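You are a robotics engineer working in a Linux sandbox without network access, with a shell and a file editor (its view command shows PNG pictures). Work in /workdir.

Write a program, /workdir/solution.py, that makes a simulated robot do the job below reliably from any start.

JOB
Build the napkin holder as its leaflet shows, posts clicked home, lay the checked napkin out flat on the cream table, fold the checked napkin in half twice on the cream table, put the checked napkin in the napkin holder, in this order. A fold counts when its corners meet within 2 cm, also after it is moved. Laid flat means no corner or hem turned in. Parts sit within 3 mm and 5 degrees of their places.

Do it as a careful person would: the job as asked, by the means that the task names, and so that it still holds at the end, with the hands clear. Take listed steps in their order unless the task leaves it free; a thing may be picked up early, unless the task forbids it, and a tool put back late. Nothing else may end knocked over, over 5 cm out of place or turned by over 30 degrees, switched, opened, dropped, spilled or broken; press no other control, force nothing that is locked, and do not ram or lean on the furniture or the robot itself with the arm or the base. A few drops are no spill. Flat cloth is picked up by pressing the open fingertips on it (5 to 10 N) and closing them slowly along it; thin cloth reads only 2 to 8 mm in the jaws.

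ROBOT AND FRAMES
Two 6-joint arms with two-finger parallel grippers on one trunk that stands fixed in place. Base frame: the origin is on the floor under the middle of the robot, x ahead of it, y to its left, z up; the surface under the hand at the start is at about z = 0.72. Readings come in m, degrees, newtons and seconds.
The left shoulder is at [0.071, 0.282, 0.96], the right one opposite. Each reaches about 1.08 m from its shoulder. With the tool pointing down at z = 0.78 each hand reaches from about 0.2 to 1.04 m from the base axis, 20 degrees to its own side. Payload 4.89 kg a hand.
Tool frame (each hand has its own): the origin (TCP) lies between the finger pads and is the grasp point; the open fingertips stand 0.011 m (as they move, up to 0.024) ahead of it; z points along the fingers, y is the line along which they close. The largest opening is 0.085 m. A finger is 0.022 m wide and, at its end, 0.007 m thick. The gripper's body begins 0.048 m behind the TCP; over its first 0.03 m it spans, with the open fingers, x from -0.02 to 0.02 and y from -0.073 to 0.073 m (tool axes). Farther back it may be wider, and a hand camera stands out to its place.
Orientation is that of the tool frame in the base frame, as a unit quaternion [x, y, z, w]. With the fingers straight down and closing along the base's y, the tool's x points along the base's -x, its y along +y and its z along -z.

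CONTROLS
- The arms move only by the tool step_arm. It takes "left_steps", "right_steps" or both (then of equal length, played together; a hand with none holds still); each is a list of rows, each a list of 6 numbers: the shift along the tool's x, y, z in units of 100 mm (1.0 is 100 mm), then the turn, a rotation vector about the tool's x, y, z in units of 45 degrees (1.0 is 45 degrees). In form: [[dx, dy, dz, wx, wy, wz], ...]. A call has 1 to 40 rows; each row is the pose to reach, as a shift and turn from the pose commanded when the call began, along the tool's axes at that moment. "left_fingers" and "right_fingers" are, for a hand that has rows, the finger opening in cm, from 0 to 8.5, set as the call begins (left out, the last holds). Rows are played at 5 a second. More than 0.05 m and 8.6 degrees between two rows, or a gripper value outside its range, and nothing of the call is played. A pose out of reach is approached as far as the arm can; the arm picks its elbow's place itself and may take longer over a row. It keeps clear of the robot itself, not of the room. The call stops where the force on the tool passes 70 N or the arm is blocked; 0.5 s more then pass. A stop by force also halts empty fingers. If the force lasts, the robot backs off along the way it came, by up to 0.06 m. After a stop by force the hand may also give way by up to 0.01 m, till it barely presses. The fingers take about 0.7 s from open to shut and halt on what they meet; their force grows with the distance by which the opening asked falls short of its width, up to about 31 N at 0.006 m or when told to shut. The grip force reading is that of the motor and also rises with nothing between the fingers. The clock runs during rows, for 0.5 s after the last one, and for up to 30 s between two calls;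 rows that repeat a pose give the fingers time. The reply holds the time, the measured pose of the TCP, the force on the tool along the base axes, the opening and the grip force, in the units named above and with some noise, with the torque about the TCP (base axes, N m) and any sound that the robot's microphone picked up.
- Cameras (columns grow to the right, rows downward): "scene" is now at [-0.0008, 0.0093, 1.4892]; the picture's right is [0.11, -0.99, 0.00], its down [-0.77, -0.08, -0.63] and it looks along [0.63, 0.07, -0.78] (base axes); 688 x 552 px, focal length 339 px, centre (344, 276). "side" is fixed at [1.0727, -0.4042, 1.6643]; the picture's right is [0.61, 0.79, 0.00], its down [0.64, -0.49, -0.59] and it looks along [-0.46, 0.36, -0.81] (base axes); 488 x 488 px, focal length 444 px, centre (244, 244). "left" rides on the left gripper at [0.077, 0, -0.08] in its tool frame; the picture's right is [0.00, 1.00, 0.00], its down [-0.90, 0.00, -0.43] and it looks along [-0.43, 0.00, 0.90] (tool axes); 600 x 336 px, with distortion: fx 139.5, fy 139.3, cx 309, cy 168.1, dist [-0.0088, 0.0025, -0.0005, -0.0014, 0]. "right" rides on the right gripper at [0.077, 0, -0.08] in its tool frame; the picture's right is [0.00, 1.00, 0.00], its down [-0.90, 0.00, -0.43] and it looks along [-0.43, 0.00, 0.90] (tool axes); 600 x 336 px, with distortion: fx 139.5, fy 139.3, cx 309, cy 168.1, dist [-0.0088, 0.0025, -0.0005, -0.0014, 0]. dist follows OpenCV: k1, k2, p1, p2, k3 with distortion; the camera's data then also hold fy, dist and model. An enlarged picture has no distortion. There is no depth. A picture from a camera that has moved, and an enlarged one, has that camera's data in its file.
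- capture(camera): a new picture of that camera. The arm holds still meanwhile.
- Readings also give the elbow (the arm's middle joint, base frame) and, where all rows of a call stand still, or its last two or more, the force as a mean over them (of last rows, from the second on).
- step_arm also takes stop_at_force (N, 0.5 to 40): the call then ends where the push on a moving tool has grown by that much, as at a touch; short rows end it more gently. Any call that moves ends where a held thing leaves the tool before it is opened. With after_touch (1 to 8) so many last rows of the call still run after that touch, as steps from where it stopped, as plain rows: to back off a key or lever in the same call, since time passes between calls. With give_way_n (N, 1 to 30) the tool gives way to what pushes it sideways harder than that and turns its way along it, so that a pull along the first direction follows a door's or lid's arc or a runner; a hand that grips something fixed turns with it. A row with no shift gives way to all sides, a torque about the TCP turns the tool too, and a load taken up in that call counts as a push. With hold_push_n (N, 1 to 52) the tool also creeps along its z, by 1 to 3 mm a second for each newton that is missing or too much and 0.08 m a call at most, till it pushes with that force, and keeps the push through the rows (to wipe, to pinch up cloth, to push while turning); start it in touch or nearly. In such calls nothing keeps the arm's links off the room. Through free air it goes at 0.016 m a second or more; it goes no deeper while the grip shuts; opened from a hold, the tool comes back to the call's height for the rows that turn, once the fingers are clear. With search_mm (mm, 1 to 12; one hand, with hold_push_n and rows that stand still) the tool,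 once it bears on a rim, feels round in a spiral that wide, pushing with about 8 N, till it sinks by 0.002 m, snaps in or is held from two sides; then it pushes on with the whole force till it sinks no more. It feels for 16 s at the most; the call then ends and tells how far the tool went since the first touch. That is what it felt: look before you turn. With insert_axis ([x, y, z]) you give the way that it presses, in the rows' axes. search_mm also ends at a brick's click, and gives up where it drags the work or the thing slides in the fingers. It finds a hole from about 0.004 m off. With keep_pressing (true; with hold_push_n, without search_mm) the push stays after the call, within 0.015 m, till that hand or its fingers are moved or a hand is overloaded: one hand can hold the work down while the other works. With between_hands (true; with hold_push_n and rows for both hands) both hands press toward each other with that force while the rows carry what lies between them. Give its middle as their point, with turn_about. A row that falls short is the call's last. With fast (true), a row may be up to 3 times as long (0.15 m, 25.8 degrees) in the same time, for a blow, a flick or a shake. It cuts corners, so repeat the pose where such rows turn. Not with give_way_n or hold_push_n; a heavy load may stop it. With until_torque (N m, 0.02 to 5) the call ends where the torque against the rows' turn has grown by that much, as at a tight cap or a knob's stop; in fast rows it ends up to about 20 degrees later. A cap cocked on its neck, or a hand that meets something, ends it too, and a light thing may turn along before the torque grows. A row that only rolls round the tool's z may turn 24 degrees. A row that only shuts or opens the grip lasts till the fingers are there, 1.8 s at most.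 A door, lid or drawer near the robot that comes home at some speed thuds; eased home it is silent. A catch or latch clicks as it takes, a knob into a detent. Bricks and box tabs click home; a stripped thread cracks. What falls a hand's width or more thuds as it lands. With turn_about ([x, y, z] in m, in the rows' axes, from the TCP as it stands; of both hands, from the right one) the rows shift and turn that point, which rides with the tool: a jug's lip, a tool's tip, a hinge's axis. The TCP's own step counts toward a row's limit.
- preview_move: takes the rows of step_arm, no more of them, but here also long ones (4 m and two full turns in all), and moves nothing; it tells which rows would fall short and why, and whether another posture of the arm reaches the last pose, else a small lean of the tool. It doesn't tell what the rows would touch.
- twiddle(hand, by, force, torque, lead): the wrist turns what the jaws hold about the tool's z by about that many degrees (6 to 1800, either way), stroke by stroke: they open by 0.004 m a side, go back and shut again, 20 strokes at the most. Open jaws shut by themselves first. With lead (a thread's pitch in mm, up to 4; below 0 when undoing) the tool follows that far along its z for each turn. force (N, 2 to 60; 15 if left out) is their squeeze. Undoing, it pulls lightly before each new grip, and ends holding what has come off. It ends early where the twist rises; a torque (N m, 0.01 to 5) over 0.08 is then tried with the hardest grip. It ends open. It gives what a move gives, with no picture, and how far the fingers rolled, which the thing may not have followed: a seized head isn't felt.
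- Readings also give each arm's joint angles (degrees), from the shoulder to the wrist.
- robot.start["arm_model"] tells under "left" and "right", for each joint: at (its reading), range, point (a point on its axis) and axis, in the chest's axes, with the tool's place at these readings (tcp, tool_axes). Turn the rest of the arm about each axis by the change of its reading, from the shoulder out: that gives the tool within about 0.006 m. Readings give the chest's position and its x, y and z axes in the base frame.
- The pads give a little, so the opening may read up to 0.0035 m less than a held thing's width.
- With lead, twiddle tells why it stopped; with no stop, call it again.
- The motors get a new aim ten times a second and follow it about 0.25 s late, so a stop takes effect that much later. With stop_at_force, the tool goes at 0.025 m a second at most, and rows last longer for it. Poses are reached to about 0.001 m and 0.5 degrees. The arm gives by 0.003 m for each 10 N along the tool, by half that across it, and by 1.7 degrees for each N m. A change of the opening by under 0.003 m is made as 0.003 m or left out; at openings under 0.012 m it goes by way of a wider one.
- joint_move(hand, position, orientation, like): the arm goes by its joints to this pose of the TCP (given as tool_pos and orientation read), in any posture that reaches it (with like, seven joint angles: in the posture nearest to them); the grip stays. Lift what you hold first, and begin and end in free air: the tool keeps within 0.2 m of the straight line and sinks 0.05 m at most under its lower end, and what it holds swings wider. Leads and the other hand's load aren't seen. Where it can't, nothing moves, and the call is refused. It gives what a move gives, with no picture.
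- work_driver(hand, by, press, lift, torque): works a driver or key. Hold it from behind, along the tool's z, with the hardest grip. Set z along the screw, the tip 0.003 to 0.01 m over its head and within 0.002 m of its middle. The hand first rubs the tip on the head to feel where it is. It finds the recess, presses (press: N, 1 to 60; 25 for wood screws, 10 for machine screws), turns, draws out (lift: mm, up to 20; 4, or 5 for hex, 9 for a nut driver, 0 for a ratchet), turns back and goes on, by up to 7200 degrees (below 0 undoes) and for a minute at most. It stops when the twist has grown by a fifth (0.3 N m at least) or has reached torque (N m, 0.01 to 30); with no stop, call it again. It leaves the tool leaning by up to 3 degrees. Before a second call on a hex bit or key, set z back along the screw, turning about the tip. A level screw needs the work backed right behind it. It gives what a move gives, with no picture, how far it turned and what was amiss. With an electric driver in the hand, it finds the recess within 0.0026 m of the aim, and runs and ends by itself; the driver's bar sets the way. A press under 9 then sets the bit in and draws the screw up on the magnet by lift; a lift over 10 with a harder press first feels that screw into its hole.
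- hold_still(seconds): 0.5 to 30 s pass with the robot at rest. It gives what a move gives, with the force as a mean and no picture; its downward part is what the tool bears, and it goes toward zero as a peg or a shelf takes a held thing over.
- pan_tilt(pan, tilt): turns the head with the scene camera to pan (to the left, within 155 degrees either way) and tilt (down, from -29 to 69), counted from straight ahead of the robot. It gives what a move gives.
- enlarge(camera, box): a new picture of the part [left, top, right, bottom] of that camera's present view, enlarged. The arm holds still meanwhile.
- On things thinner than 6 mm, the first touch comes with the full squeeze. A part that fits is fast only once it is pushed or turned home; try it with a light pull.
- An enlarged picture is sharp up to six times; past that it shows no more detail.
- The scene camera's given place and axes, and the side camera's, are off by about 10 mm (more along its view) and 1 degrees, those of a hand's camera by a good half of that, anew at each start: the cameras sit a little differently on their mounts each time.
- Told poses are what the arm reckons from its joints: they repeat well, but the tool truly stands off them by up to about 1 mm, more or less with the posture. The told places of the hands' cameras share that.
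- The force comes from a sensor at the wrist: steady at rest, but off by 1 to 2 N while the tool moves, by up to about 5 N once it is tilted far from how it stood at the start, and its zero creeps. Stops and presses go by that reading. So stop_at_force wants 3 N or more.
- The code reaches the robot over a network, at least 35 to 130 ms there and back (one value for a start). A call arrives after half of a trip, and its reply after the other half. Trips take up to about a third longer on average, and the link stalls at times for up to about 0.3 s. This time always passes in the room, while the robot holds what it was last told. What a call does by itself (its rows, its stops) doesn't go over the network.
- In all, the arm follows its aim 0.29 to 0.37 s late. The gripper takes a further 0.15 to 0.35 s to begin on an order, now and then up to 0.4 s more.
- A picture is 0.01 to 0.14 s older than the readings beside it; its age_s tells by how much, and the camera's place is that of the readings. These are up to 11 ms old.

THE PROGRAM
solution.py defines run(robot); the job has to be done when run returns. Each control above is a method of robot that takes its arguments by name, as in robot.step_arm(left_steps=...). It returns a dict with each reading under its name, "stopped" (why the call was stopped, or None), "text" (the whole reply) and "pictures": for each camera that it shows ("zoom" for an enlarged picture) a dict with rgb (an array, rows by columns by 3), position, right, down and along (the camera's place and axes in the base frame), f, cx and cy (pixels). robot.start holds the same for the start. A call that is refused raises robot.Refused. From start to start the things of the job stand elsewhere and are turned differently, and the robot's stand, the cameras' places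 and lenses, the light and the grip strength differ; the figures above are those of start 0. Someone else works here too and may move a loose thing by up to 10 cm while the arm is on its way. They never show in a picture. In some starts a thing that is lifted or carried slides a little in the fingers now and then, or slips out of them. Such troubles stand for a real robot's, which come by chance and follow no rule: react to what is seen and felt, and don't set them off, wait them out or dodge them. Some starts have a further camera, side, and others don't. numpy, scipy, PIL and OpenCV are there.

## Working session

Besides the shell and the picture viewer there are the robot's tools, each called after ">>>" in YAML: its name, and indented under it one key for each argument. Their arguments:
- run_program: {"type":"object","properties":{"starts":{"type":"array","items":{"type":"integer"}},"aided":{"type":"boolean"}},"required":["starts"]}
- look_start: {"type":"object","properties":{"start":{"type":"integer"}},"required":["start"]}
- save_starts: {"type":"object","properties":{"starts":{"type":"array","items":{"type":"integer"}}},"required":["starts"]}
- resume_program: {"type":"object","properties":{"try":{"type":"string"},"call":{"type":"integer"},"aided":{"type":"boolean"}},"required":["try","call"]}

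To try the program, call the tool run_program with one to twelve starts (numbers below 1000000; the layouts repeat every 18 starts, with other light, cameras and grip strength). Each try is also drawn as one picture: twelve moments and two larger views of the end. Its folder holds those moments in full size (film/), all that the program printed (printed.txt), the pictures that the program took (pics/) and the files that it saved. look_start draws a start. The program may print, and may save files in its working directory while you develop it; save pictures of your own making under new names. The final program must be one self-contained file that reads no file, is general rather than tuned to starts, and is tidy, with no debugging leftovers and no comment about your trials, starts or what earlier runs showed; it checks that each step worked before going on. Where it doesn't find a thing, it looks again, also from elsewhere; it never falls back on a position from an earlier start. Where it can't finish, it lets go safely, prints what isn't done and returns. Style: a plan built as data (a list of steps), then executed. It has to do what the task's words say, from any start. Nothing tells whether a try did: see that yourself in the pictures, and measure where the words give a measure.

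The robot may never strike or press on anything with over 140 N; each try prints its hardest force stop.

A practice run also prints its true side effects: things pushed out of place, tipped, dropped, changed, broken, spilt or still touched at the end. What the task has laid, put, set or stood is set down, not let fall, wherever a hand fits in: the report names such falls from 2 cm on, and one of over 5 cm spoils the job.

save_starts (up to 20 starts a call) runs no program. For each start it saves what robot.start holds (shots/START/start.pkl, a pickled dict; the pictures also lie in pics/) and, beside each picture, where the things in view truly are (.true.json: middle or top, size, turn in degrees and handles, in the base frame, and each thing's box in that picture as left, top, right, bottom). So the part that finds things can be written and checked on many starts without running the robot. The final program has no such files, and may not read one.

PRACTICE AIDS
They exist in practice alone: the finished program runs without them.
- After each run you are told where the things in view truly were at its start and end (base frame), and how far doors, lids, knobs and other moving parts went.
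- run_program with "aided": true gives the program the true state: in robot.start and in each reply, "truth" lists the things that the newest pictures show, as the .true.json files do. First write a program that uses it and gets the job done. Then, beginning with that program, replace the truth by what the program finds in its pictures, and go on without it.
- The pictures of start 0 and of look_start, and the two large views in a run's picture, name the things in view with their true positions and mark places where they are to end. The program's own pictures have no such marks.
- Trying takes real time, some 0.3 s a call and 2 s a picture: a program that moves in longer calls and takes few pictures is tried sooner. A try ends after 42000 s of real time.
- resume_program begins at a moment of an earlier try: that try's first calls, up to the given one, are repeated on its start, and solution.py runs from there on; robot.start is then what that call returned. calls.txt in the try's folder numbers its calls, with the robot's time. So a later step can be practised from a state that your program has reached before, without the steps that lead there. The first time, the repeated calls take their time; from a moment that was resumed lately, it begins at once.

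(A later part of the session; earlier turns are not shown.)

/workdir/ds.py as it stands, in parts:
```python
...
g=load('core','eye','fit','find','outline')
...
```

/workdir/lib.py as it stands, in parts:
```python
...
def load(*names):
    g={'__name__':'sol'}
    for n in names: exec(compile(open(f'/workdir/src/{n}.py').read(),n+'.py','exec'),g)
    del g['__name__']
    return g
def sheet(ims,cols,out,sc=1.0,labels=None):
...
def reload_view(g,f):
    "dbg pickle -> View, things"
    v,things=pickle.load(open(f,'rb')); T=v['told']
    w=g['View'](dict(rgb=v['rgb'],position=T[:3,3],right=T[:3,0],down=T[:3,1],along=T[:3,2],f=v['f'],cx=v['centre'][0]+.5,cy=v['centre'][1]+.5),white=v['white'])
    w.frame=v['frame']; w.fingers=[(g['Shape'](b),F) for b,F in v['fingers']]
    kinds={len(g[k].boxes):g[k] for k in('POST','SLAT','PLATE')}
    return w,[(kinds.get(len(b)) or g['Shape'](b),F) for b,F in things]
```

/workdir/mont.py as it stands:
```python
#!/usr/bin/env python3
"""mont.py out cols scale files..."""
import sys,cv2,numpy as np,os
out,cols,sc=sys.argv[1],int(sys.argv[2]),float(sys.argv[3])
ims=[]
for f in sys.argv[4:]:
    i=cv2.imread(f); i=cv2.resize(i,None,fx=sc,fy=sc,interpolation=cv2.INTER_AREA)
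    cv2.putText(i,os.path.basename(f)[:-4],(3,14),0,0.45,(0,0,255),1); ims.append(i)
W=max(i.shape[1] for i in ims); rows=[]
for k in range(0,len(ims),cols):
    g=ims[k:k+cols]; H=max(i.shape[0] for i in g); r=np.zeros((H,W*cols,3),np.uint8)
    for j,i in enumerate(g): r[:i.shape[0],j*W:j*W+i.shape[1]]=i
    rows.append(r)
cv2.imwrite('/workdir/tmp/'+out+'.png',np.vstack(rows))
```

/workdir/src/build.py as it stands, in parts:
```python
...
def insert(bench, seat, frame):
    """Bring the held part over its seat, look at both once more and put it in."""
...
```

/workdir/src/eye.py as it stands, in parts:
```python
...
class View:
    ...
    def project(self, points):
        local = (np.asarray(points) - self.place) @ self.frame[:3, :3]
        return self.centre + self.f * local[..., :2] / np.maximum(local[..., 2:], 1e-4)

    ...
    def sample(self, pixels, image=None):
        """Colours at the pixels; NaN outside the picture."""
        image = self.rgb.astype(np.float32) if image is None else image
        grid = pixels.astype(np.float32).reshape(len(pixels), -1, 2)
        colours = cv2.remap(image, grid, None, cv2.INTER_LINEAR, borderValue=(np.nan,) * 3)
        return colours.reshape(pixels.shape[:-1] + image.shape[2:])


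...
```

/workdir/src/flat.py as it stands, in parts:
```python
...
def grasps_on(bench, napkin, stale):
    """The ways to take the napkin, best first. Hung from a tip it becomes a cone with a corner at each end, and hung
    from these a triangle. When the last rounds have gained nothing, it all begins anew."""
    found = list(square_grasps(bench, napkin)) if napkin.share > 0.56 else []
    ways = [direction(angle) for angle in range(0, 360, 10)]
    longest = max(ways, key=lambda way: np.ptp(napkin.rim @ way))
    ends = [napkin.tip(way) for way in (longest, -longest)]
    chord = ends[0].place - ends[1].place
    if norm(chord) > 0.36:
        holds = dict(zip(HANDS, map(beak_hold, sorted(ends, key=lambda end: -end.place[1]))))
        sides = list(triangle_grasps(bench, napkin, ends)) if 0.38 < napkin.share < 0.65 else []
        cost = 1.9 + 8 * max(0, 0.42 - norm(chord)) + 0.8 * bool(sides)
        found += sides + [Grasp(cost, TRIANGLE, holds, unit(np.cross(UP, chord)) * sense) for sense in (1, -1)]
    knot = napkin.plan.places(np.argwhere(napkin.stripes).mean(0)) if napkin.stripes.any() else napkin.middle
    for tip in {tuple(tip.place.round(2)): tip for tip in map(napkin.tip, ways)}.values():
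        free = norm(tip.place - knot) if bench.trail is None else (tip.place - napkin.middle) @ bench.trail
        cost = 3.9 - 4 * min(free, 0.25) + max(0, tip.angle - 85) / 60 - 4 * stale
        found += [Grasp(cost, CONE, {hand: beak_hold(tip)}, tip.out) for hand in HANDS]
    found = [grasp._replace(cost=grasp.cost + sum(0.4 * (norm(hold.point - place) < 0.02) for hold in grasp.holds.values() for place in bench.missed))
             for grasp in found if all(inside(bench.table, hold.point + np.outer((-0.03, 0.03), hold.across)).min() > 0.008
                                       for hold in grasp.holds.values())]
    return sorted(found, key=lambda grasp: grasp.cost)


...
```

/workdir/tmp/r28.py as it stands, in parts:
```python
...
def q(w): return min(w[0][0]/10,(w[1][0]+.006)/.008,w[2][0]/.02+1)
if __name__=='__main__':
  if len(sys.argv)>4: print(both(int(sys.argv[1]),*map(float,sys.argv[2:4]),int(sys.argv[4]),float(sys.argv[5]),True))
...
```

View /workdir/tmp/out.png

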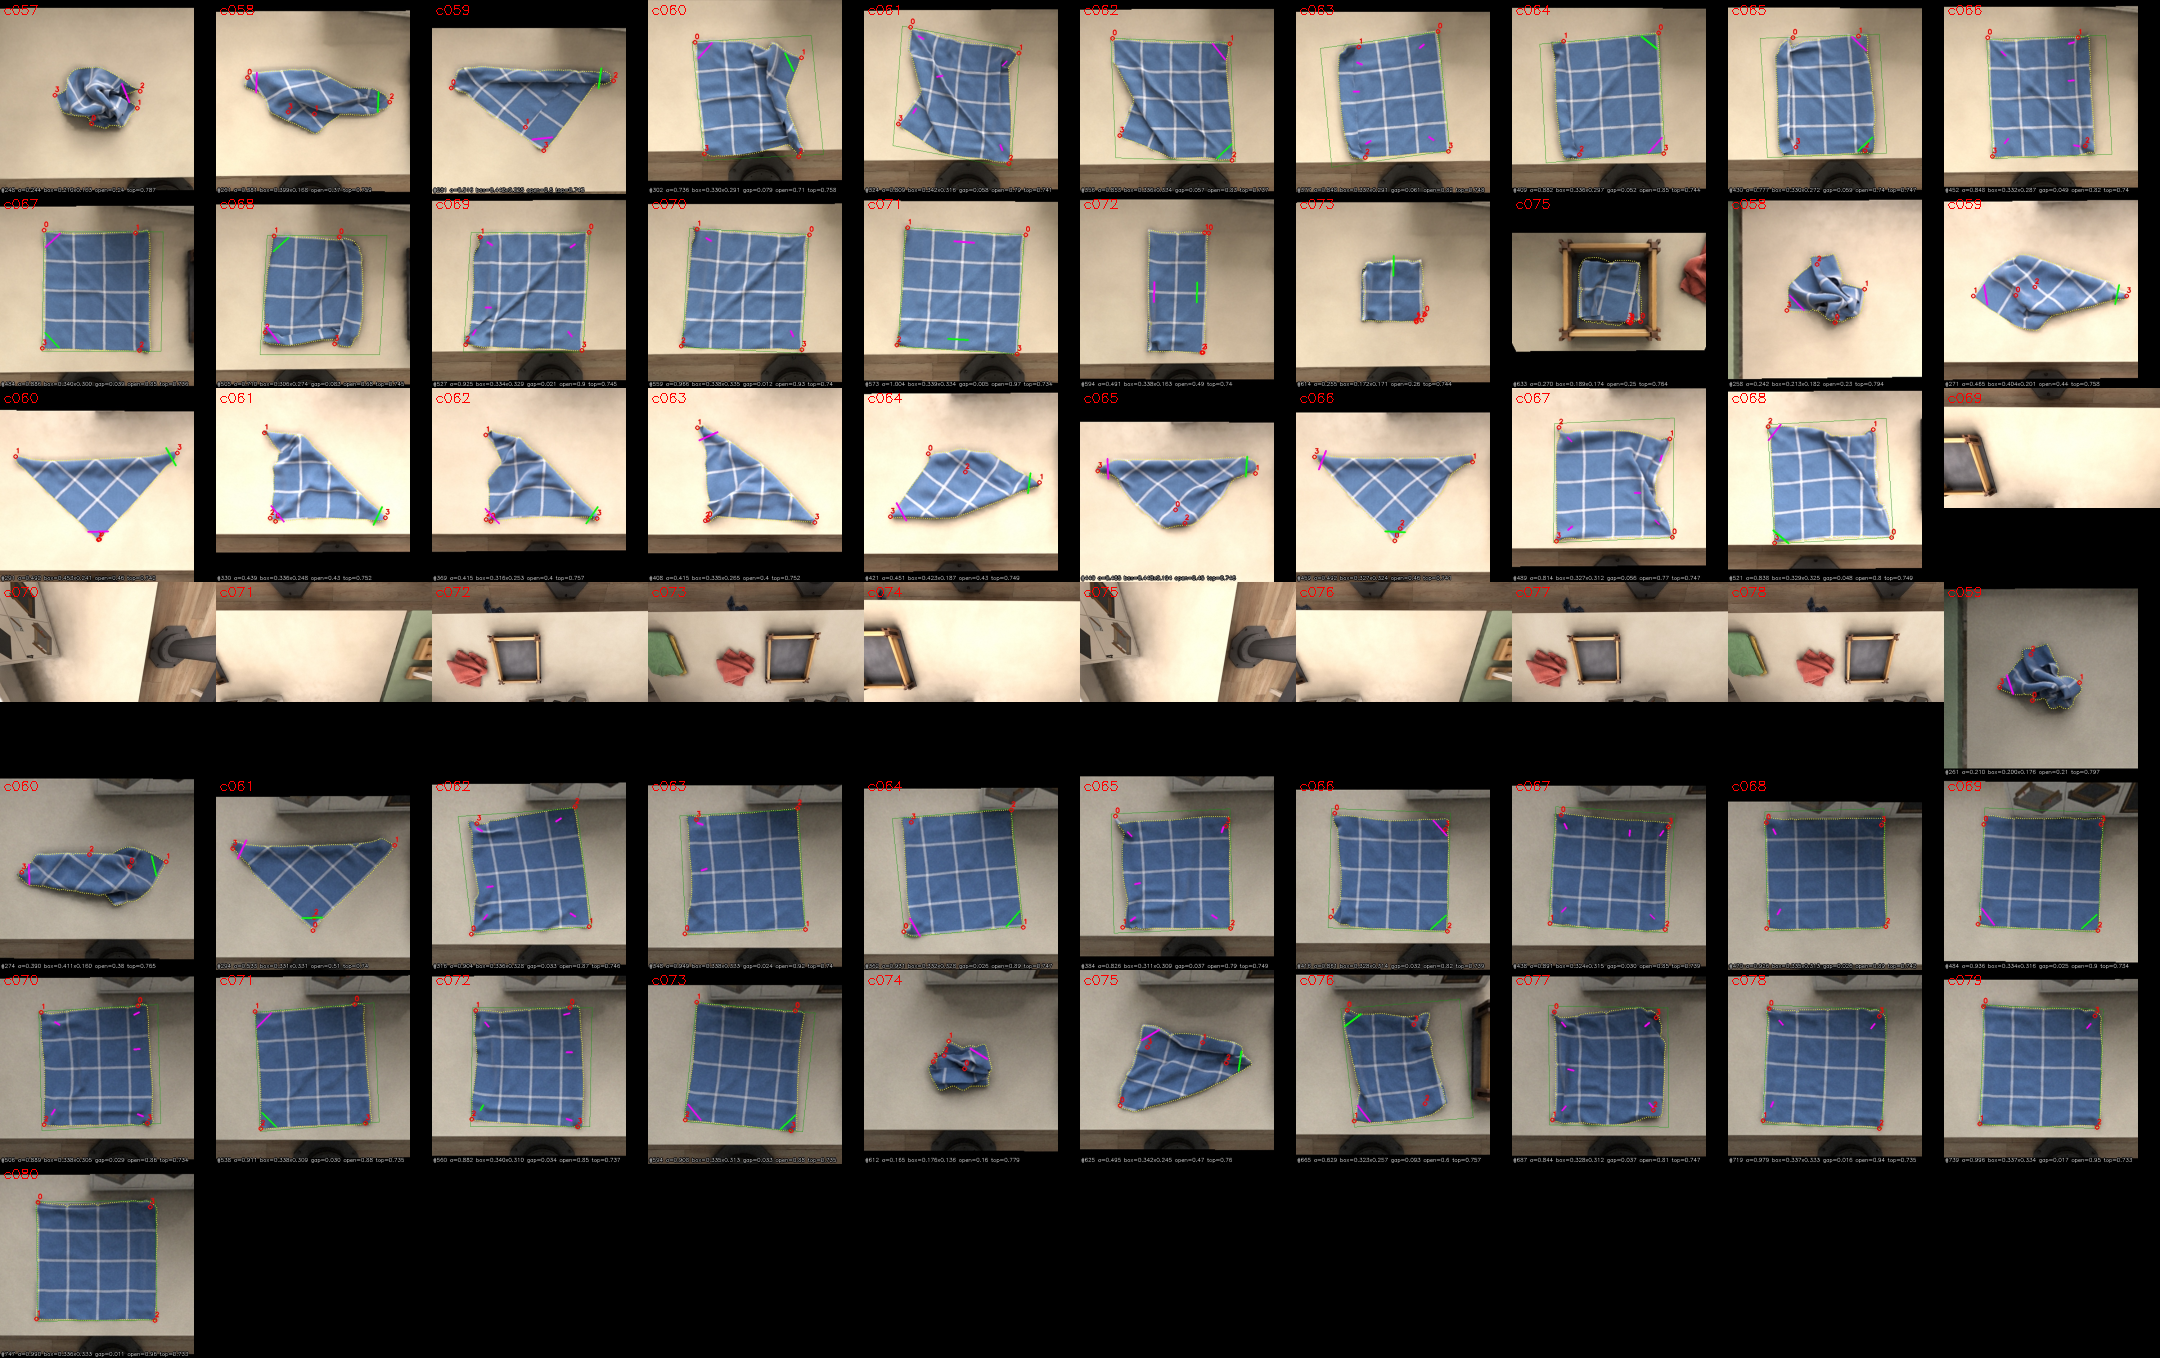

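```bash
cd /workdir && ./mont.py out 10 0.36 runs/060_start{77,78,81,82,83}/c*.jpg; for s in 78 81 82 83; do echo "=== $s"; grep -E ">> (VARIANT|cloth|plan|TROUBLE|pinch)" runs/060_start$s/log.txt | cut -c6-130 | sed -E 's/box=[^ ]* //; s/top=[^ ]* //; s/bite [^ ]* //; s/\[0\.[0-9]+ +-?0\.[0-9]+ *\]//' | tr '\n' '|' | sed 's/|cloth/\ncloth/g'; echo; done
```

```text
=== 78
 VARIANT (0.028, 0.05) True 4.5| cloth 57 #246 a=0.230 open=0.23  d=[131, 166, 116, 114, 141, 220] z=[1, 1, 18, 1]| plan cone 3.66 3.51   None spin -43 way 90 run 0.09 | pinch [(0.0083, 4.8)]| cloth 58 #259 a=0.482 open=0.47  d=[166, 245, 204, 268, 82, 430] z=[1, 14, 1, 1]| plan tri 2.0 1.9   None spin -7 way 0 run 0.09 | pinch [(0.002, 42.2), (0.002, 33.2)]| cloth 59 #279 a=0.452 open=0.44  d=[316, 328, 301, 308, 13, 459] z=[1, 8, 3, 12]| plan sq 0.91 0.85  apex left spin -40 way 180 run 0.09 | pinch [(0.0026, 27.6), (0.0023, 32.3)]| pinch [(0.0026, 30.8)]| pinch [(0.0026, 42.6)]| cloth 60 #319 a=0.424 open=0.42  d=[295, 299, 300, 311, 15, 435] z=[8, 1, 19, 18]| plan sq 0.98 0.97  apex left spin -2 way 180 run 0.09 | pinch [(0.0033, 42.6), (0.0023, 28.4)]| pinch [(0.0026, 38.7)]| pinch [(0.0026, 43.5)]| cloth 61 #359 a=0.367 open=0.36  d=[284, 293, 212, 219, 15, 373] z=[10, 1, 20, 3]| plan cone 3.52 3.4   None spin 14 way 90 run 0.09 | pinch [(0.0033, 13.7)]| cloth 62 #372 a=0.349 open=0.34  d=[217, 166, 271, 176, 102, 388] z=[1, 1, 3, 1]| plan cone -0.78 -0.82   None spin -28 way -90 run 0.09 | pinch [(0.002, 42.7)]| cloth 63 #385 a=0.407 open=0.4  d=[235, 233, 218, 200, 29, 421] z=[3, 11, 11, 1]| plan tri 2.08 1.97   None spin 13 way 180 run 0.09 | pinch [(0.0026, 28.0), (0.002, 26.3)]| cloth 64 #404 a=0.468 open=0.45  d=[316, 325, 291, 261, 33, 438] z=[1, 12, 7, 1]| plan sq 0.84 0.77  apex left spin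 44 way 0 run 0.09 | pinch [(0.0023, 26.3), (0.0023, 9.6)]| pinch [(0.0023, 43.0)]| pinch [(0.0023, 26.0)]| cloth 65 #443 a=0.462 open=0.45  d=[291, 305, 305, 271, 39, 438] z=[5, 10, 13, 1]| plan sq 0.88 0.87  apex left spin 0 way 0 run 0.09 | pinch [(0.002, 29.3), (0.002, 33.4)]| cloth 66 #465 a=0.427 open=0.42  d=[275, 298, 305, 278, 38, 434] z=[11, 7, 15, 1]| plan sq 1.06 1.04  apex left spin -5 way 0 run 0.09 | pinch [(0.0026, 31.8), (0.002, 42.5)]| pinch [(0.0026, 42.5)]| pinch [(0.0026, 43.0)]| cloth 67 #505 a=0.385 open=0.38  d=[272, 304, 266, 234, 44, 369] z=[6, 7, 8, 1]| plan cone 3.44 3.3   None spin -39 way 90 run 0.09 | pinch [(0.0076, 14.6)]| cloth 68 #518 a=0.444 open=0.43  d=[193, 224, 209, 261, 56, 422] z=[1, 2, 1, 1]| plan cone -0.76 -0.82   None spin 37 way -90 run 0.09 | pinch [(0.0026, 15.3)]| cloth 69 #531 a=0.512 open=0.49  d=[235, 231, 190, 206, 39, 415] z=[2, 1, 4, 1]| plan tri 2.12 2.01   None spin -11 way 0 run 0.09 | pinch [(0.0023, 38.6), (0.0023, 38.9)]| cloth 70 #550 a=0.465 open=0.45  d=[287, 254, 277, 296, 43, 428] z=[9, 1, 1, 18]| plan sq 1.06 0.99  apex right spin 39 way 180 run 0.09 | pinch [(0.0023, 40.1), (0.002, 40.2)]| cloth 71 #571 a=0.727 gap=0.052 open=0.7  d=[290, 283, 252, 299, 412, 381] z=[7, 1, 1, 21]|
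=== 81
 VARIANT (0.028, 0.05) False 4.5| cloth 58 #253 a=0.169 open=0.17  d=[123, 180, 70, 119, 109, 223] z=[11, 4, 19, 1]| plan cone 3.61 3.4   None spin -22 way 90 run 0.09 | pinch [(0.0101, 27.0)]| cloth 59 #266 a=0.357 open=0.34  d=[70, 140, 217, 289, 92, 352] z=[3, 3, 1, 1]| plan tri 2.26 2.14   None spin -4 way 0 run 0.09 | pinch [(0.002, 26.6), (0.002, 21.9)]| cloth 60 #286 a=0.493 open=0.47  d=[174, 286, 231, 295, 126, 358] z=[1, 5, 1, 1]| plan sq 1.61 1.21  apex right spin -37 way 90 run 0.05 | pinch [(0.002, 16.8), (0.002, 20.9)]| cloth 61 #308 a=0.677 gap=0.114 open=0.65  d=[67, 290, 218, 321, 314, 343] z=[1, 1, 10, 1]| plan sq 1.82 1.55   None spin 90 way -90 run 0.09 | pinch [(0.002, 27.1), (0.0023, 16.3)]| cloth 62 #330 a=0.942 gap=0.039 open=0.92  d=[278, 283, 326, 329, 461, 394] z=[1, 7, 11, 3]| cloth 63 #362 a=0.982 gap=0.035 open=0.95  d=[287, 295, 331, 325, 471, 400] z=[2, 1, 3, 3]| cloth 64 #376 a=0.997 gap=0.028 open=0.97  d=[293, 295, 329, 328, 470, 407] z=[2, 2, 3, 3]| cloth 65 #384 a=0.998 gap=0.028 open=0.97  d=[294, 296, 329, 329, 471, 407] z=[2, 2, 3, 3]| plan cone 3.8 3.57   None spin -37 way 90 run 0.09 | pinch [(0.0016, 25.3)]| cloth 66 #397 a=0.461 open=0.44  d=[145, 159, 220, 236, 31, 379] z=[1, 1, 1, 5]| plan tri 2.14 2.02   None spin 6 way 0 run 0.09 | pinch [(0.0023, 26.9), (0.002, 18.1)]| cloth 67 #416 a=0.469 open=0.45  d=[267, 266, 314, 297, 17, 395] z=[1, 12, 7, 8]| plan sq 1.43 0.99  apex right spin 40 way 180 run 0.01 | pinch [(0.0023, 24.5), (0.0023, 21.8)]| pinch [(0.0027, 27.0)]| pinch [(0.0027, 26.5)]| cloth 68 #455 a=0.438 open=0.42  d=[236, 243, 305, 287, 24, 373] z=[1, 11, 15, 6]| plan sq 1.18 0.89  apex right spin 91 way -90 run 0.09 | pinch [(0.0023, 26.9), (0.0023, 26.7)]| pinch [(0.0023, 23.8)]| pinch [(0.0023, 27.3)]|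 cloth 69 #495 a=0.422 open=0.42  d=[254, 259, 297, 277, 28, 376] z=[8, 9, 29, 6]| plan cone -0.55 -0.77   None spin 27 way 90 run 0.09 | pinch [(0.0023, 16.9)]| cloth 70 #508 a=0.341 open=0.32  d=[195, 197, 122, 119, 4, 268] z=[1, 13, 1, 4]| plan cone 3.4 3.28   None spin 19 way -90 run 0.09 | pinch [(0.009, 4.6)]| cloth 71 #521 a=0.354 open=0.34  d=[67, 198, 62, 271, 213, 260] z=[2, 1, 1, 1]| plan cone 3.99 3.77   None spin -33 way 90 run 0.09 | pinch [(0.009, 22.7)]| cloth 72 #534 a=0.490 open=0.46  d=[184, 233, 142, 176, 49, 347] z=[1, 9, 1, 21]| plan tri 2.35 2.23   None spin 7 way 0 run 0.09 | pinch [(0.0086, 26.9), (0.0086, 21.7)]| TROUBLE the cloth has slipped from the fingers| cloth 73 #554 a=0.335 open=0.34  d=[247, 253, 132, 119, 65, 358] z=[7, 23, 1, -49]| cloth 74 #556 a=0.348 open=0.34  d=[247, 253, 132, 119, 65, 358] z=[7, 23, 1, -49]| plan cone 4.43 4.1   None spin 75 way -90 run 0.09 | pinch [(0.0027, 20.3)]| cloth 75 #569 a=0.371 open=0.36  d=[128, 129, 241, 278, 47, 351] z=[1, 14, 1, 9]| plan tri 2.45 2.34   None spin 3 way 0 run 0.09 | pinch [(0.0023, 9.8), (0.0047, 3.6)]| cloth 76 #588 a=0.511 open=0.49  d=[258, 235, 278, 318, 48, 396] z=[6, 3, 1, 10]| plan sq 1.35 1.13  apex left spin 51 way -90 run 0.09 | pinch [(0.002, 26.3), (0.002, 25.8)]| cloth 77 #610 a=0.780 gap=0.064 open=0.75  d=[282, 282, 227, 271, 358, 390] z=[1, 3, 1, 8]| plan sq 1.12 0.97   None spin 5 way -90 run 0.09 | pinch [(0.002, 18.3), (0.002, 26.6)]| cloth 78 #632 a=0.830 gap=0.047 open=0.79  d=[277, 297, 282, 293, 429, 383] z=[5, 3, 2, 11]| cloth 79 #664 a=0.909 gap=0.032 open=0.88  d=[290, 287, 316, 329, 456, 405] z=[2, 3, 1, 7]| cloth 80 #685 a=0.919 gap=0.034 open=0.88  d=[283, 295, 309, 327, 459, 397] z=[2, 3, 1, 9]|
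=== 82
 VARIANT (0.02, 0.04) False 4.5| cloth 59 #356 a=0.173 open=0.16  d=[128, 144, 121, 118, 33, 237] z=[15, 2, 45, 1]| plan cone 3.73 3.56   None spin 115 way -90 run 0.09 | pinch [(0.0021, 40.4)]| cloth 60 #369 a=0.332 open=0.32  d=[113, 210, 156, 259, 121, 361] z=[1, 1, 22, 2]| plan cone 3.72 3.62   None spin -2 way 90 run 0.09 | pinch [(0.0015, 40.6)]| cloth 61 #384 a=0.462 open=0.44  d=[263, 204, 243, 176, 80, 439] z=[2, 1, 1, 2]| plan tri 1.95 1.9   None spin 2 way 0 run 0.09 | pinch [(0.008, 38.8), (0.0021, 40.6)]| cloth 62 #404 a=0.465 open=0.45  d=[319, 321, 320, 327, 8, 447] z=[1, 15, 5, 14]| plan sq 1.74 0.79 flip apex right spin 47 way 0 run 0.09 | pinch [(0.0076, 32.0), (0.0025, 40.8)]| pinch [(0.0025, 37.6)]| pinch [(0.0029, 40.7)]| cloth 63 #442 a=0.107 open=0.23 CUT d=[210, 252, 102, 82, 80, 151] z=[61, 1, 1, 1]| cloth 64 #445 a=0.171 open=0.23  d=[210, 252, 102, 82, 80, 151] z=[61, 1, 1, 1]| plan cone 4.01 3.88   None spin -30 way 90 run 0.09 | pinch [(0.0021, 40.7)]| cloth 65 #459 a=0.431 open=0.4  d=[199, 265, 175, 235, 68, 434] z=[1, 1, 2, 1]| plan tri 1.95 1.9   None spin -6 way 0 run 0.09 | pinch [(0.0025, 25.1), (0.0025, 17.0)]| cloth 66 #478 a=0.477 open=0.46  d=[271, 313, 308, 294, 46, 444] z=[1, 3, 4, 12]| plan cone -0.25 -0.38   None spin 89 way -90 run 0.09 | pinch [(0.0025, 40.9)]| cloth 67 #491 a=0.228 open=0.22  d=[139, 202, 256, 192, 67, 139] z=[5, 1, 7, 1]| plan cone 4.08 3.92   None spin 49 way 90 run 0.09 | pinch [(0.0055, 40.5)]| cloth 68 #506 a=0.219 open=0.21  d=[150, 216, 253, 177, 77, 121] z=[4, 13, 5, 22]| cloth 69 #508 a=0.214 open=0.21  d=[150, 216, 253, 177, 77, 121] z=[4, 13, 5, 22]| plan cone 3.57 3.51   None spin -41 way -90 run 0.09 | pinch [(0.0091, 31.7)]| cloth 70 #521 a=0.340 open=0.33  d=[123, 292, 238, 168, 405, 71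] z=[12, 13, 5, 1]| plan tri 1.97 1.92   None spin 7 way 0 run 0.09 | pinch [(0.0025, 40.9), (0.0029, 40.7)]| cloth 71 #540 a=0.417 open=0.4  d=[233, 306, 280, 243, 445, 27] z=[10, 7, 8, 1]| plan tri 1.94 1.9   None spin 1 way 0 run 0.09 | pinch [(0.0029, 25.7), (0.0025, 30.1)]| cloth 72 #559 a=0.383 open=0.38  d=[243, 290, 279, 251, 449, 11] z=[23, 3, 6, 1]| plan tri 1.94 1.9   None spin 0 way 0 run 0.09 | pinch [(0.0029, 34.4), (0.0025, 27.4)]| cloth 73 #578 a=0.367 open=0.36  d=[238, 283, 274, 250, 457, 13] z=[22, 1, 4, 1]| plan tri 1.94 1.9   None spin 1 way 0 run 0.09 | pinch [(0.0029, 27.0), (0.0025, 32.2)]| cloth 74 #597 a=0.353 open=0.35  d=[243, 291, 283, 252, 455, 10] z=[20, 1, 3, 1]| plan tri 1.94 1.9   None spin 1 way 0 run 0.09 | pinch [(0.0029, 40.2), (0.0025, 25.7)]| cloth 75 #616 a=0.342 open=0.34  d=[240, 290, 281, 254, 463, 14] z=[5, 1, 3, 1]| plan cone 0.35 0.1   None spin -171 way -90 run 0.09 | pinch [(0.0032, 29.9)]| cloth 76 #629 a=0.247 open=0.26  d=[222, 221, 198, 246, 443, 29] z=[5, 11, 1, 0]| plan tri 2.35 2.31   None spin 1 way 0 run 0.09 | pinch [(0.0025, 30.1), (0.0044, 3.6)]| cloth 77 #648 a=0.244 open=0.25  d=[190, 280, 287, 210, 454, 40] z=[4, 10, 3, 19]|
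=== 83
 VARIANT (None, 0.04) False 4.5| TROUBLE the holder is no longer where it was| cloth 75 #300 a=0.263 open=0.25  d=[130, 112, 247, 122, 203, 225] z=[3, 3, 1, 1]| plan cone 3.71 3.59   None spin -34 way -90 run 0.09 | pinch [(0.0022, 43.6)]| cloth 76 #313 a=0.395 open=0.39  d=[194, 251, 311, 138, 418, 62] z=[3, 1, 6, 1]| plan tri 1.95 1.9   None spin 5 way 0 run 0.09 | pinch [(0.0022, 43.9), (0.0022, 43.8)]| cloth 77 #333 a=0.475 open=0.46  d=[284, 283, 281, 319, 433, 36] z=[1, 5, 2, 1]| plan sq 1.89 1.01 flip apex left spin -41 way 0 run 0.09 | pinch [(0.0022, 43.6), (0.0022, 29.5)]| cloth 78 #353 a=0.416 open=0.4  d=[259, 323, 311, 185, 333, 75] z=[9, 16, 5, 3]| plan sq 0.98 0.78  apex left spin 12 way 0 run 0.09 | pinch [(0.0025, 43.1), (0.0029, 15.3)]| pinch [(0.0022, 43.7)]| cloth 79 #383 a=0.425 open=0.4  d=[260, 309, 314, 180, 352, 82] z=[15, 1, 1, 5]| plan cone 3.29 3.16   None spin 89 way -90 run 0.09 | pinch [(0.005, 4.4)]| cloth 80 #396 a=0.320 open=0.31  d=[228, 117, 82, 278, 332, 50] z=[8, 1, 2, 6]| plan tri 2.3 2.25   None spin 0 way 0 run 0.09 | pinch [(0.0032, 38.6), (0.0029, 43.6)]| cloth 81 #415 a=0.346 open=0.34  d=[229, 194, 210, 279, 360, 58] z=[3, 1, 1, 1]| plan cone -0.05 -0.21   None spin 111 way -90 run 0.09 | pinch [(0.0014, 43.9)]| cloth 82 #428 a=0.532 open=0.5  d=[161, 152, 257, 250, 17, 408] z=[2, 16, 1, 2]| plan tri 2.06 2.01   None spin 4 way 0 run 0.09 | pinch [(0.0014, 41.6), (0.0022, 39.2)]| cloth 83 #447 a=0.509 open=0.48  d=[285, 305, 321, 305, 27, 429] z=[1, 15, 8, 19]| plan sq 1.69 0.8 flip apex left spin -45 way 0 run 0.09 | pinch [(0.0, 22.8), (0.0097, 35.2)]| TROUBLE the fingers did not catch the cloth| cloth 84 #464 a=0.498 open=0.48  d=[280, 303, 312, 298, 28, 418] z=[1, 13, 2, 28]| plan sq 2.08 1.21 flip apex left spin -44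 way 0 run 0.09 | pinch [(0.0025, 39.7), (0.0014, 43.4)]| pinch [(0.0025, 42.2)]| pinch [(0.0025, 44.3)]| cloth 85 #502 a=0.396 open=0.38  d=[210, 189, 292, 278, 30, 375] z=[10, 10, 27, 39]| plan cone 3.72 3.56   None spin 117 way -90 run 0.09 | pinch [(0.0029, 13.5)]| cloth 86 #515 a=0.380 open=0.36  d=[221, 263, 169, 221, 57, 429] z=[1, 11, 9, 6]| plan cone -0.66 -0.88   None spin -149 way -90 run 0.09 | pinch [(0.0079, 8.3)]| TROUBLE the hands did not get there: stopped in row 9 (left hand): the held thing left the tool; the commanded pose is now t| cloth 87 #525 a=0.334 open=0.31 CUT d=[207, 244, 172, 198, 67, 404] z=[1, 11, 10, 3]| cloth 88 #527 a=0.331 open=0.31  d=[207, 244, 172, 198, 67, 404] z=[1, 11, 10, 3]| plan tri 2.11 2.06   None spin 6 way 0 run 0.09 | pinch [(0.0022, 43.7), (0.0025, 43.7)]| cloth 89 #546 a=0.477 open=0.45  d=[251, 308, 269, 318, 71, 443] z=[23, 11, 1, 1]| plan sq 1.93 1.06 flip apex left spin -34 way 0 run 0.09 | pinch [(0.0014, 43.5), (0.0022, 31.1)]| cloth 90 #566 a=0.372 open=0.36 CUT d=[249, 298, 166, 169, 72, 408] z=[19, 21, 3, 11]| cloth 91 #568 a=0.377 open=0.36  d=[249, 298, 166, 169, 72, 408] z=[19, 21, 3, 11]| plan tri 2.04 1.97   None spin -16 way 0 run 0.09 | pinch [(0.0022, 15.4), (0.0025, 34.5)]| cloth 92 #587 a=0.492 open=0.47  d=[277, 257, 172, 277, 147, 421] z=[18, 24, 7, 14]| plan sq 2.12 1.16 flip apex right spin 35 way 0 run 0.09 | pinch [(0.0029, 26.6), (0.0014, 24.1)]| cloth 93 #607 a=0.719 gap=0.107 open=0.69  d=[264, 267, 122, 258, 292, 342] z=[4, 4, 10, 14]| plan sq 1.97 0.94 flip  None spin -74 way 0 run 0.09 | pinch [(0.0014, 40.3), (0.0022, 38.9)]| cloth 94 #627 a=0.733 gap=0.064 open=0.7  d=[233, 219, 305, 175, 337, 324] z=[17, 4, 12, 1]| plan sq 2.27 2.17   None spin -5 way 0 run 0.09 | pinch [(0.0014, 22.3),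 (0.0025, 28.4)]| cloth 95 #648 a=0.799 gap=0.059 open=0.76  d=[263, 230, 318, 243, 380, 363] z=[44, 5, 11, 1]|
```

View /workdir/tmp/out.png

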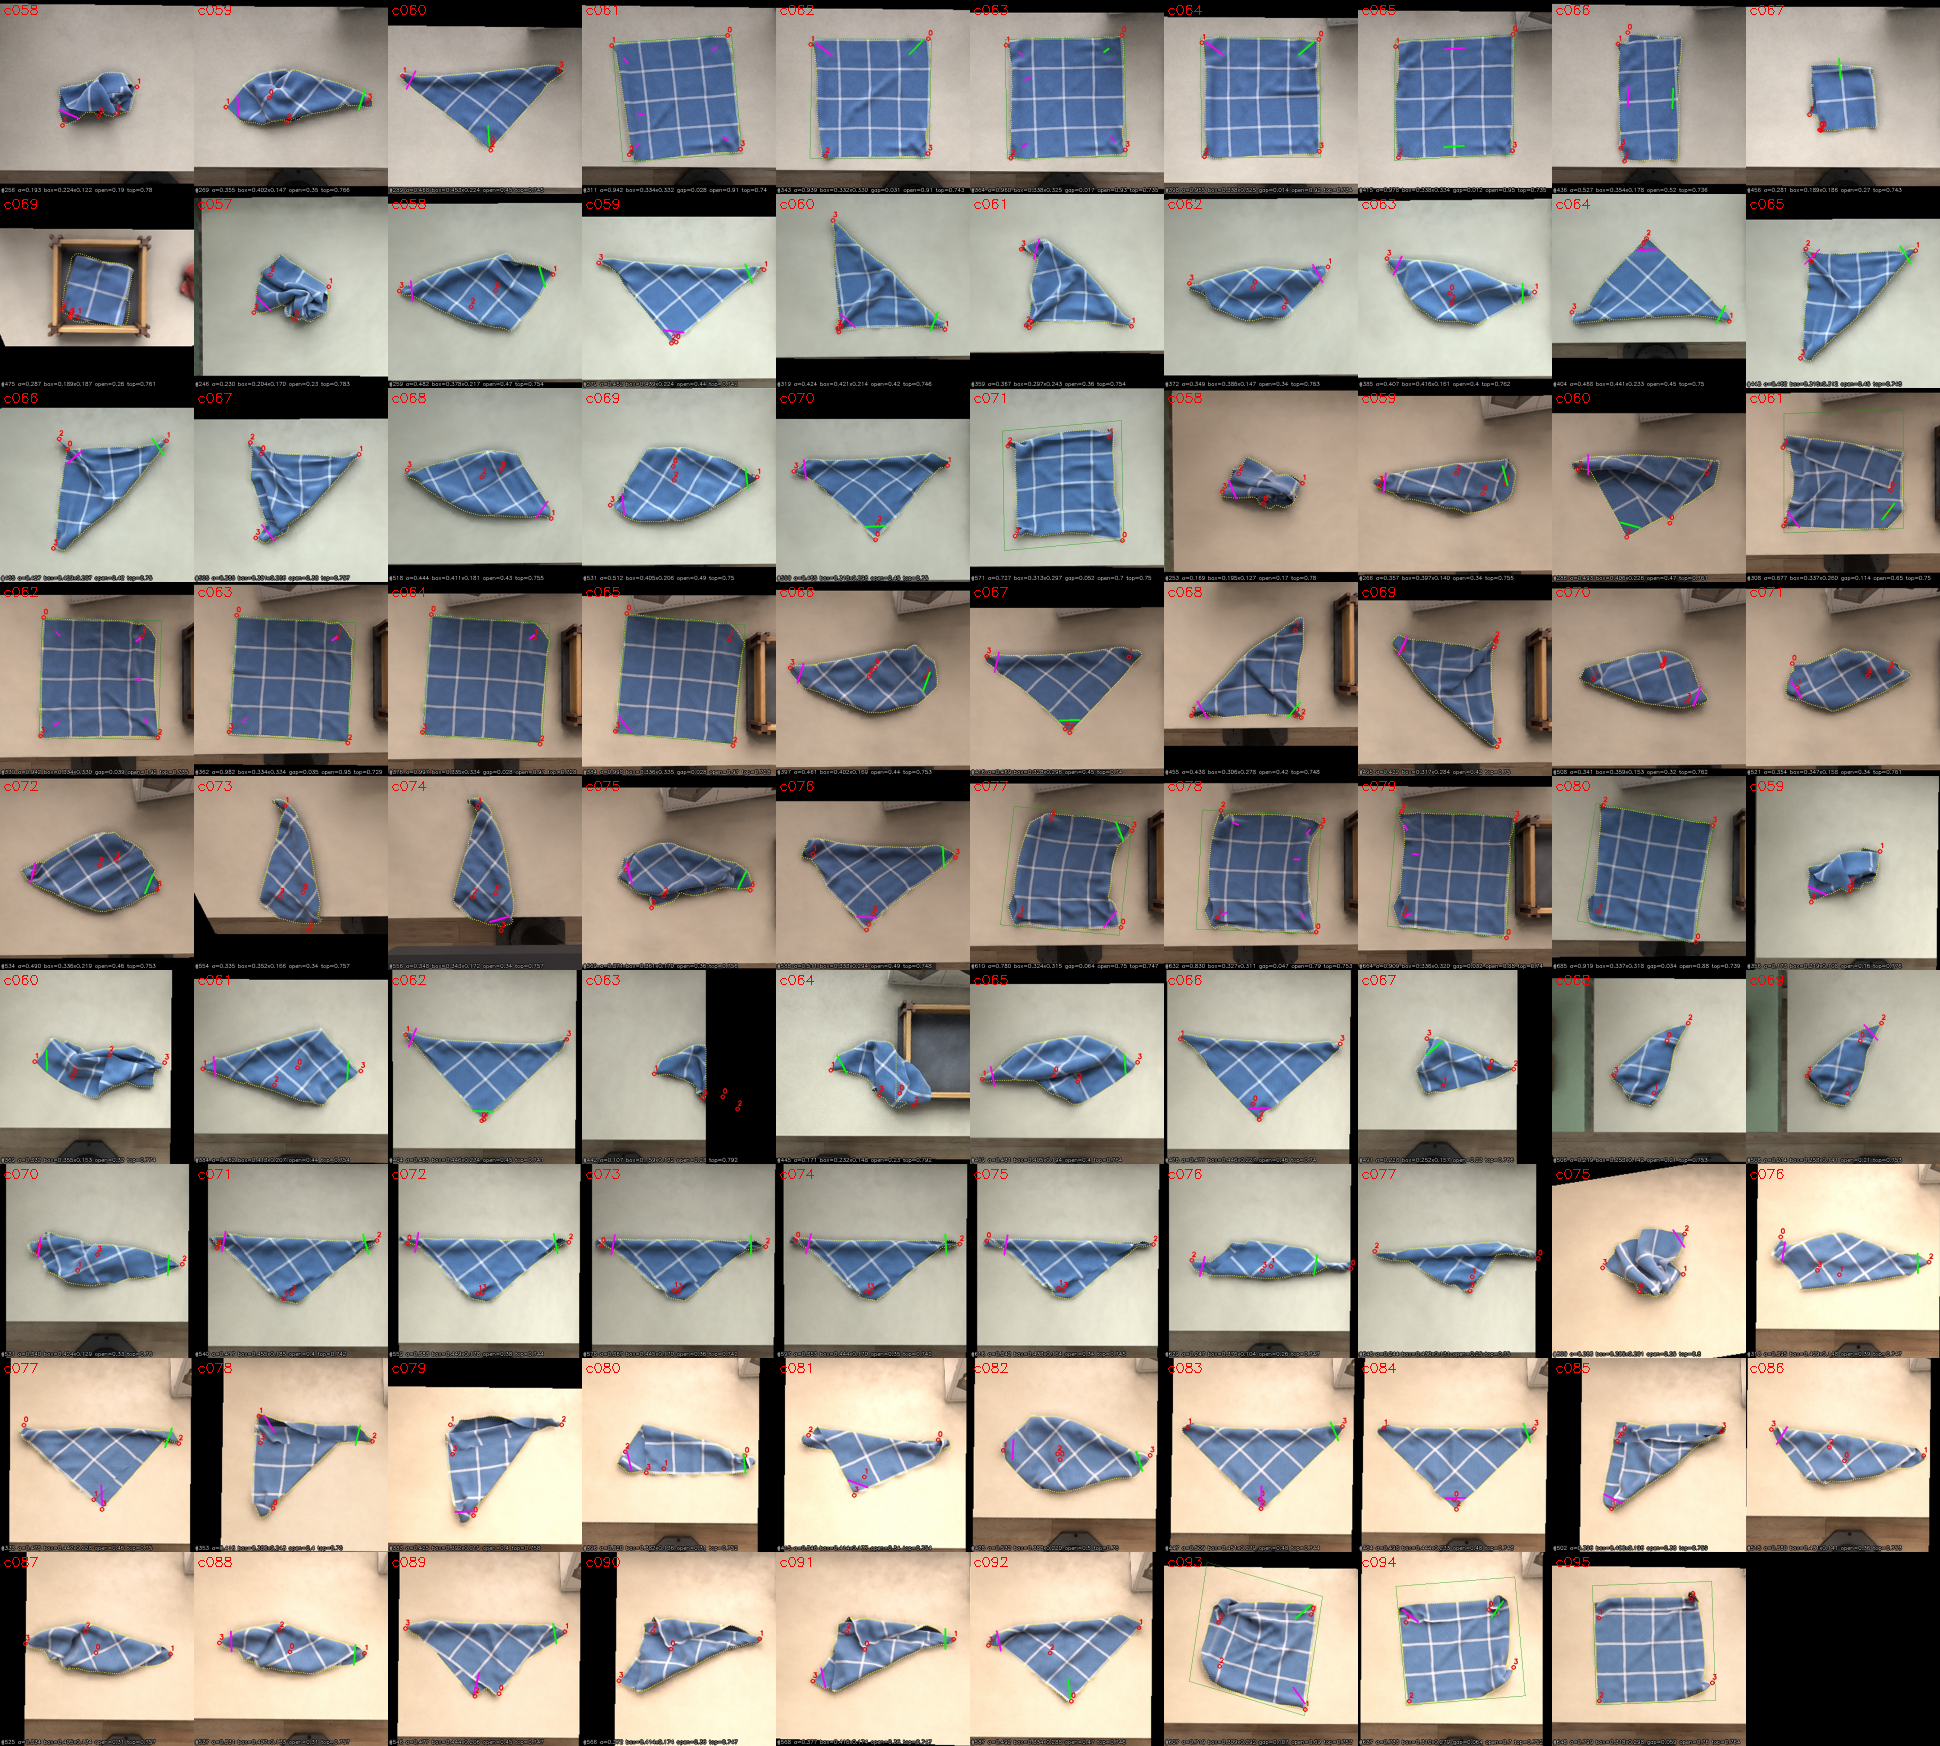

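```bash
cd /workdir && cat ds.py lib.py | head -80; cat tmp/tr.py | head -40
```

```text
"""dev: dataset of traced napkins"""
from lib import *
import numpy as np,cv2,glob,pickle,os
g=load('core','eye','fit','find','outline')
def dataset(pattern):
    out=[]
    for f in sorted(glob.glob(pattern)):
        s=pickle.load(open(f.replace('_cloth.pkl','_state.pk'),'rb'))
        if s['middle'] is None or s['truth'] is None: continue
        v,_=reload_view(g,f)
        H=np.linalg.inv(s['holder']) if s['holder'] is not None else None
        n,whole=g['trace'](v,s['middle'],lambda p:(g['inside'](s['table'],p)>-0.02)&(np.abs(g['apply'](H,p)[...,:2]).max(-1)>0.132))
        if n is None or not whole: continue
        out.append((f.split('/')[-2][1:]+':'+os.path.basename(f)[1:4],n,v,np.array(s['truth']['own_corners']),s))
    return out
def ortho(n,v,half=0.21,k=1.5):
    im=np.nan_to_num(n.plan.draw(v,v.rgb.astype(np.float32))); c=n.plan.cells(n.middle).astype(int); h=int(half/n.plan.cell)
    im=cv2.resize(np.ascontiguousarray(im[c[0]-h:c[0]+h,c[1]-h:c[1]+h][::-1,::-1]),None,fx=k,fy=k,interpolation=cv2.INTER_CUBIC).clip(0,255).astype(np.uint8)
    px=lambda p:tuple(((c+h-1-n.plan.cells(p))[::-1]*k+k/2).astype(int).tolist())
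    return im,px
"""dev: load src modules into one namespace"""
import pickle,glob,sys,time
def load(*names):
    g={'__name__':'sol'}
    for n in names: exec(compile(open(f'/workdir/src/{n}.py').read(),n+'.py','exec'),g)
    del g['__name__']
    return g
def sheet(ims,cols,out,sc=1.0,labels=None):
    import cv2,numpy as np
    L=[]
    for k,i in enumerate(ims):
        i=np.nan_to_num(np.asarray(i)).clip(0,255).astype(np.uint8)
        if i.ndim==2: i=np.dstack([i]*3)
        i=cv2.resize(np.ascontiguousarray(i[:,:,::-1]),None,fx=sc,fy=sc,interpolation=cv2.INTER_AREA)
        if labels: cv2.putText(i,str(labels[k]),(3,12),0,0.42,(0,0,255),1)
        L.append(i)
    W=max(i.shape[1] for i in L); rows=[]
    for k in range(0,len(L),cols):
        g=L[k:k+cols]; H=max(i.shape[0] for i in g); r=np.zeros((H,W*cols,3),np.uint8)
        for j,i in enumerate(g): r[:i.shape[0],j*W:j*W+i.shape[1]]=i
        rows.append(r)
    cv2.imwrite('/workdir/tmp/'+out+'.png',np.vstack(rows))
def survey():
    return {int(f.split('start')[1].split('/')[0]):pickle.load(open(f,'rb')) for f in sorted(glob.glob('/workdir/runs/016_*/data.pkl'))}
def reload_view(g,f):
    "dbg pickle -> View, things"
    v,things=pickle.load(open(f,'rb')); T=v['told']
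    w=g['View'](dict(rgb=v['rgb'],position=T[:3,3],right=T[:3,0],down=T[:3,1],along=T[:3,2],f=v['f'],cx=v['centre'][0]+.5,cy=v['centre'][1]+.5),white=v['white'])
    w.frame=v['frame']; w.fingers=[(g['Shape'](b),F) for b,F in v['fingers']]
    kinds={len(g[k].boxes):g[k] for k in('POST','SLAT','PLATE')}
    return w,[(kinds.get(len(b)) or g['Shape'](b),F) for b,F in things]
"planner on recorded states"
import sys; sys.path.insert(0,'/workdir')
import ds,types,time,pickle,cv2
from ds import *
G=load('core','eye','fit','find','outline','bench','build','hands','room','flat'); ds.g.update(G); globals().update(G)
D=sum((dataset(p) for p in sys.argv[1:]),[]); ims=[];L=[]
for name,n,v,c,s in D:
    b=Bench(types.SimpleNamespace(start=pickle.load(open('shots/0/start.pkl','rb'))))
    b.table,b.holder,b.spot,b.trail=s['table'],s['holder'],s['spot'],s['trail']; b.back,b.back_end=s['back']; b.fitted={k:(POST if k[0]=='post' else SLAT) for k in SEATS}; b.missed=[]
    im,px=ortho(n,v,half=.23,k=1.2); t=time.time()
    for p in c: cv2.circle(im,px(p),3,(255,0,0),-1)
    if n.share>.45: cv2.polylines(im,[np.array([px(p) for p in n.corners])],True,(0,160,0),1)
    try:
        p=best_round(b,n,False,False)
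        for hand,h in p.grasp.holds.items(): cv2.line(im,px(h.point-h.across*.025),px(h.point+h.across*.025),(255,0,255) if hand=='left' else (0,255,0),3)
        txt=f"{p.grasp.shape.drop} {p.grasp.cost:.1f} {p.cost:.1f} sp{p.spin:.0f} w{heading(p.way):.0f} {p.grasp.apex or ''} r{p.run-p.grasp.shape.length/2:.2f} {'F'*p.turned}"
    except Trouble: txt='none'
    cv2.putText(im,txt+f' {time.time()-t:.0f}s',(3,im.shape[0]-5),0,0.38,(0,0,0),1)
    ims.append(im);L.append(name[8:])
sheet(ims,7,'out',1,L)
```

```bash
cd /workdir && cat > tmp/pairs.py <<'E'
"before/after of square rounds; held hem on top"
import sys,re,ast; sys.path.insert(0,'/workdir')
from ds import *
def rot(f,up,label,marks=(),half=.2,px=300):
    s=pickle.load(open(f.replace('_cloth.pkl','_state.pk'),'rb')); v,_=reload_view(g,f)
    up=g['direction'](up); right=np.cross(up,g['UP']); m=s['middle']; t=np.linspace(-half,half,px)
    P=m+t[None,:,None]*right-t[:,None,None]*up; P[...,2]=.723
    im=np.nan_to_num(v.sample(v.project(P))); im=(im/np.percentile(im,90,axis=(0,1))*235).clip(0,255).astype(np.uint8)
    pix=lambda p:(int(((np.r_[p[:2],0]-m)@right+half)/(2*half)*px),int((half-(np.r_[p[:2],0]-m)@up)/(2*half)*px))
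    for k,p in enumerate(s['truth']['own_corners'] if s['truth'] else []): cv2.circle(im,pix(np.array(p)),2,(255,0,0),-1); cv2.putText(im,str(k),pix(np.array(p)),0,.35,(255,0,0),1)
    for p in marks: cv2.circle(im,pix(np.array(p)),3,(255,255,0),-1)
    cv2.putText(im,label,(2,px-4),0,.4,(0,0,0),1); return im
if __name__=='__main__':
  ims=[]
  for run in sys.argv[1:]:
    last=None; pend=None
    for l in open(run+'/log.txt'):
        if '>> cloth' in l:
            w=l.split(); n=int(w[2]); a=float(w[4][2:])
            if pend and a>.7:
                h=[x[1] for x in pend[1]]; s=pickle.load(open(f'{run}/d{pend[0]:03d}_state.pk','rb')); d=np.r_[h[0],0]-np.r_[h[1],0]; up=np.cross(d,g['UP']); up*=np.sign(up@(np.r_[h[0],0]-s['middle']))
                ims+=[rot(f'{run}/d{pend[0]:03d}_cloth.pkl',g['heading'](up),f'{run[-2:]}:{pend[0]} before',h),rot(f'{run}/d{n:03d}_cloth.pkl',pend[2],f'after {a} {pend[3]}')]
            pend=None; last=n
        if '>> round' in l: holds=ast.literal_eval(l.split('round ')[1])
        if '>> plan sq' in l: pend=(last,holds,float(re.search(r'way (-?\d+)',l)[1]),'flip'*('flip' in l))
  sheet(ims,6,'out')
E
python3 tmp/pairs.py runs/060_start{72,75,77}
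```

```text
(no output)
```

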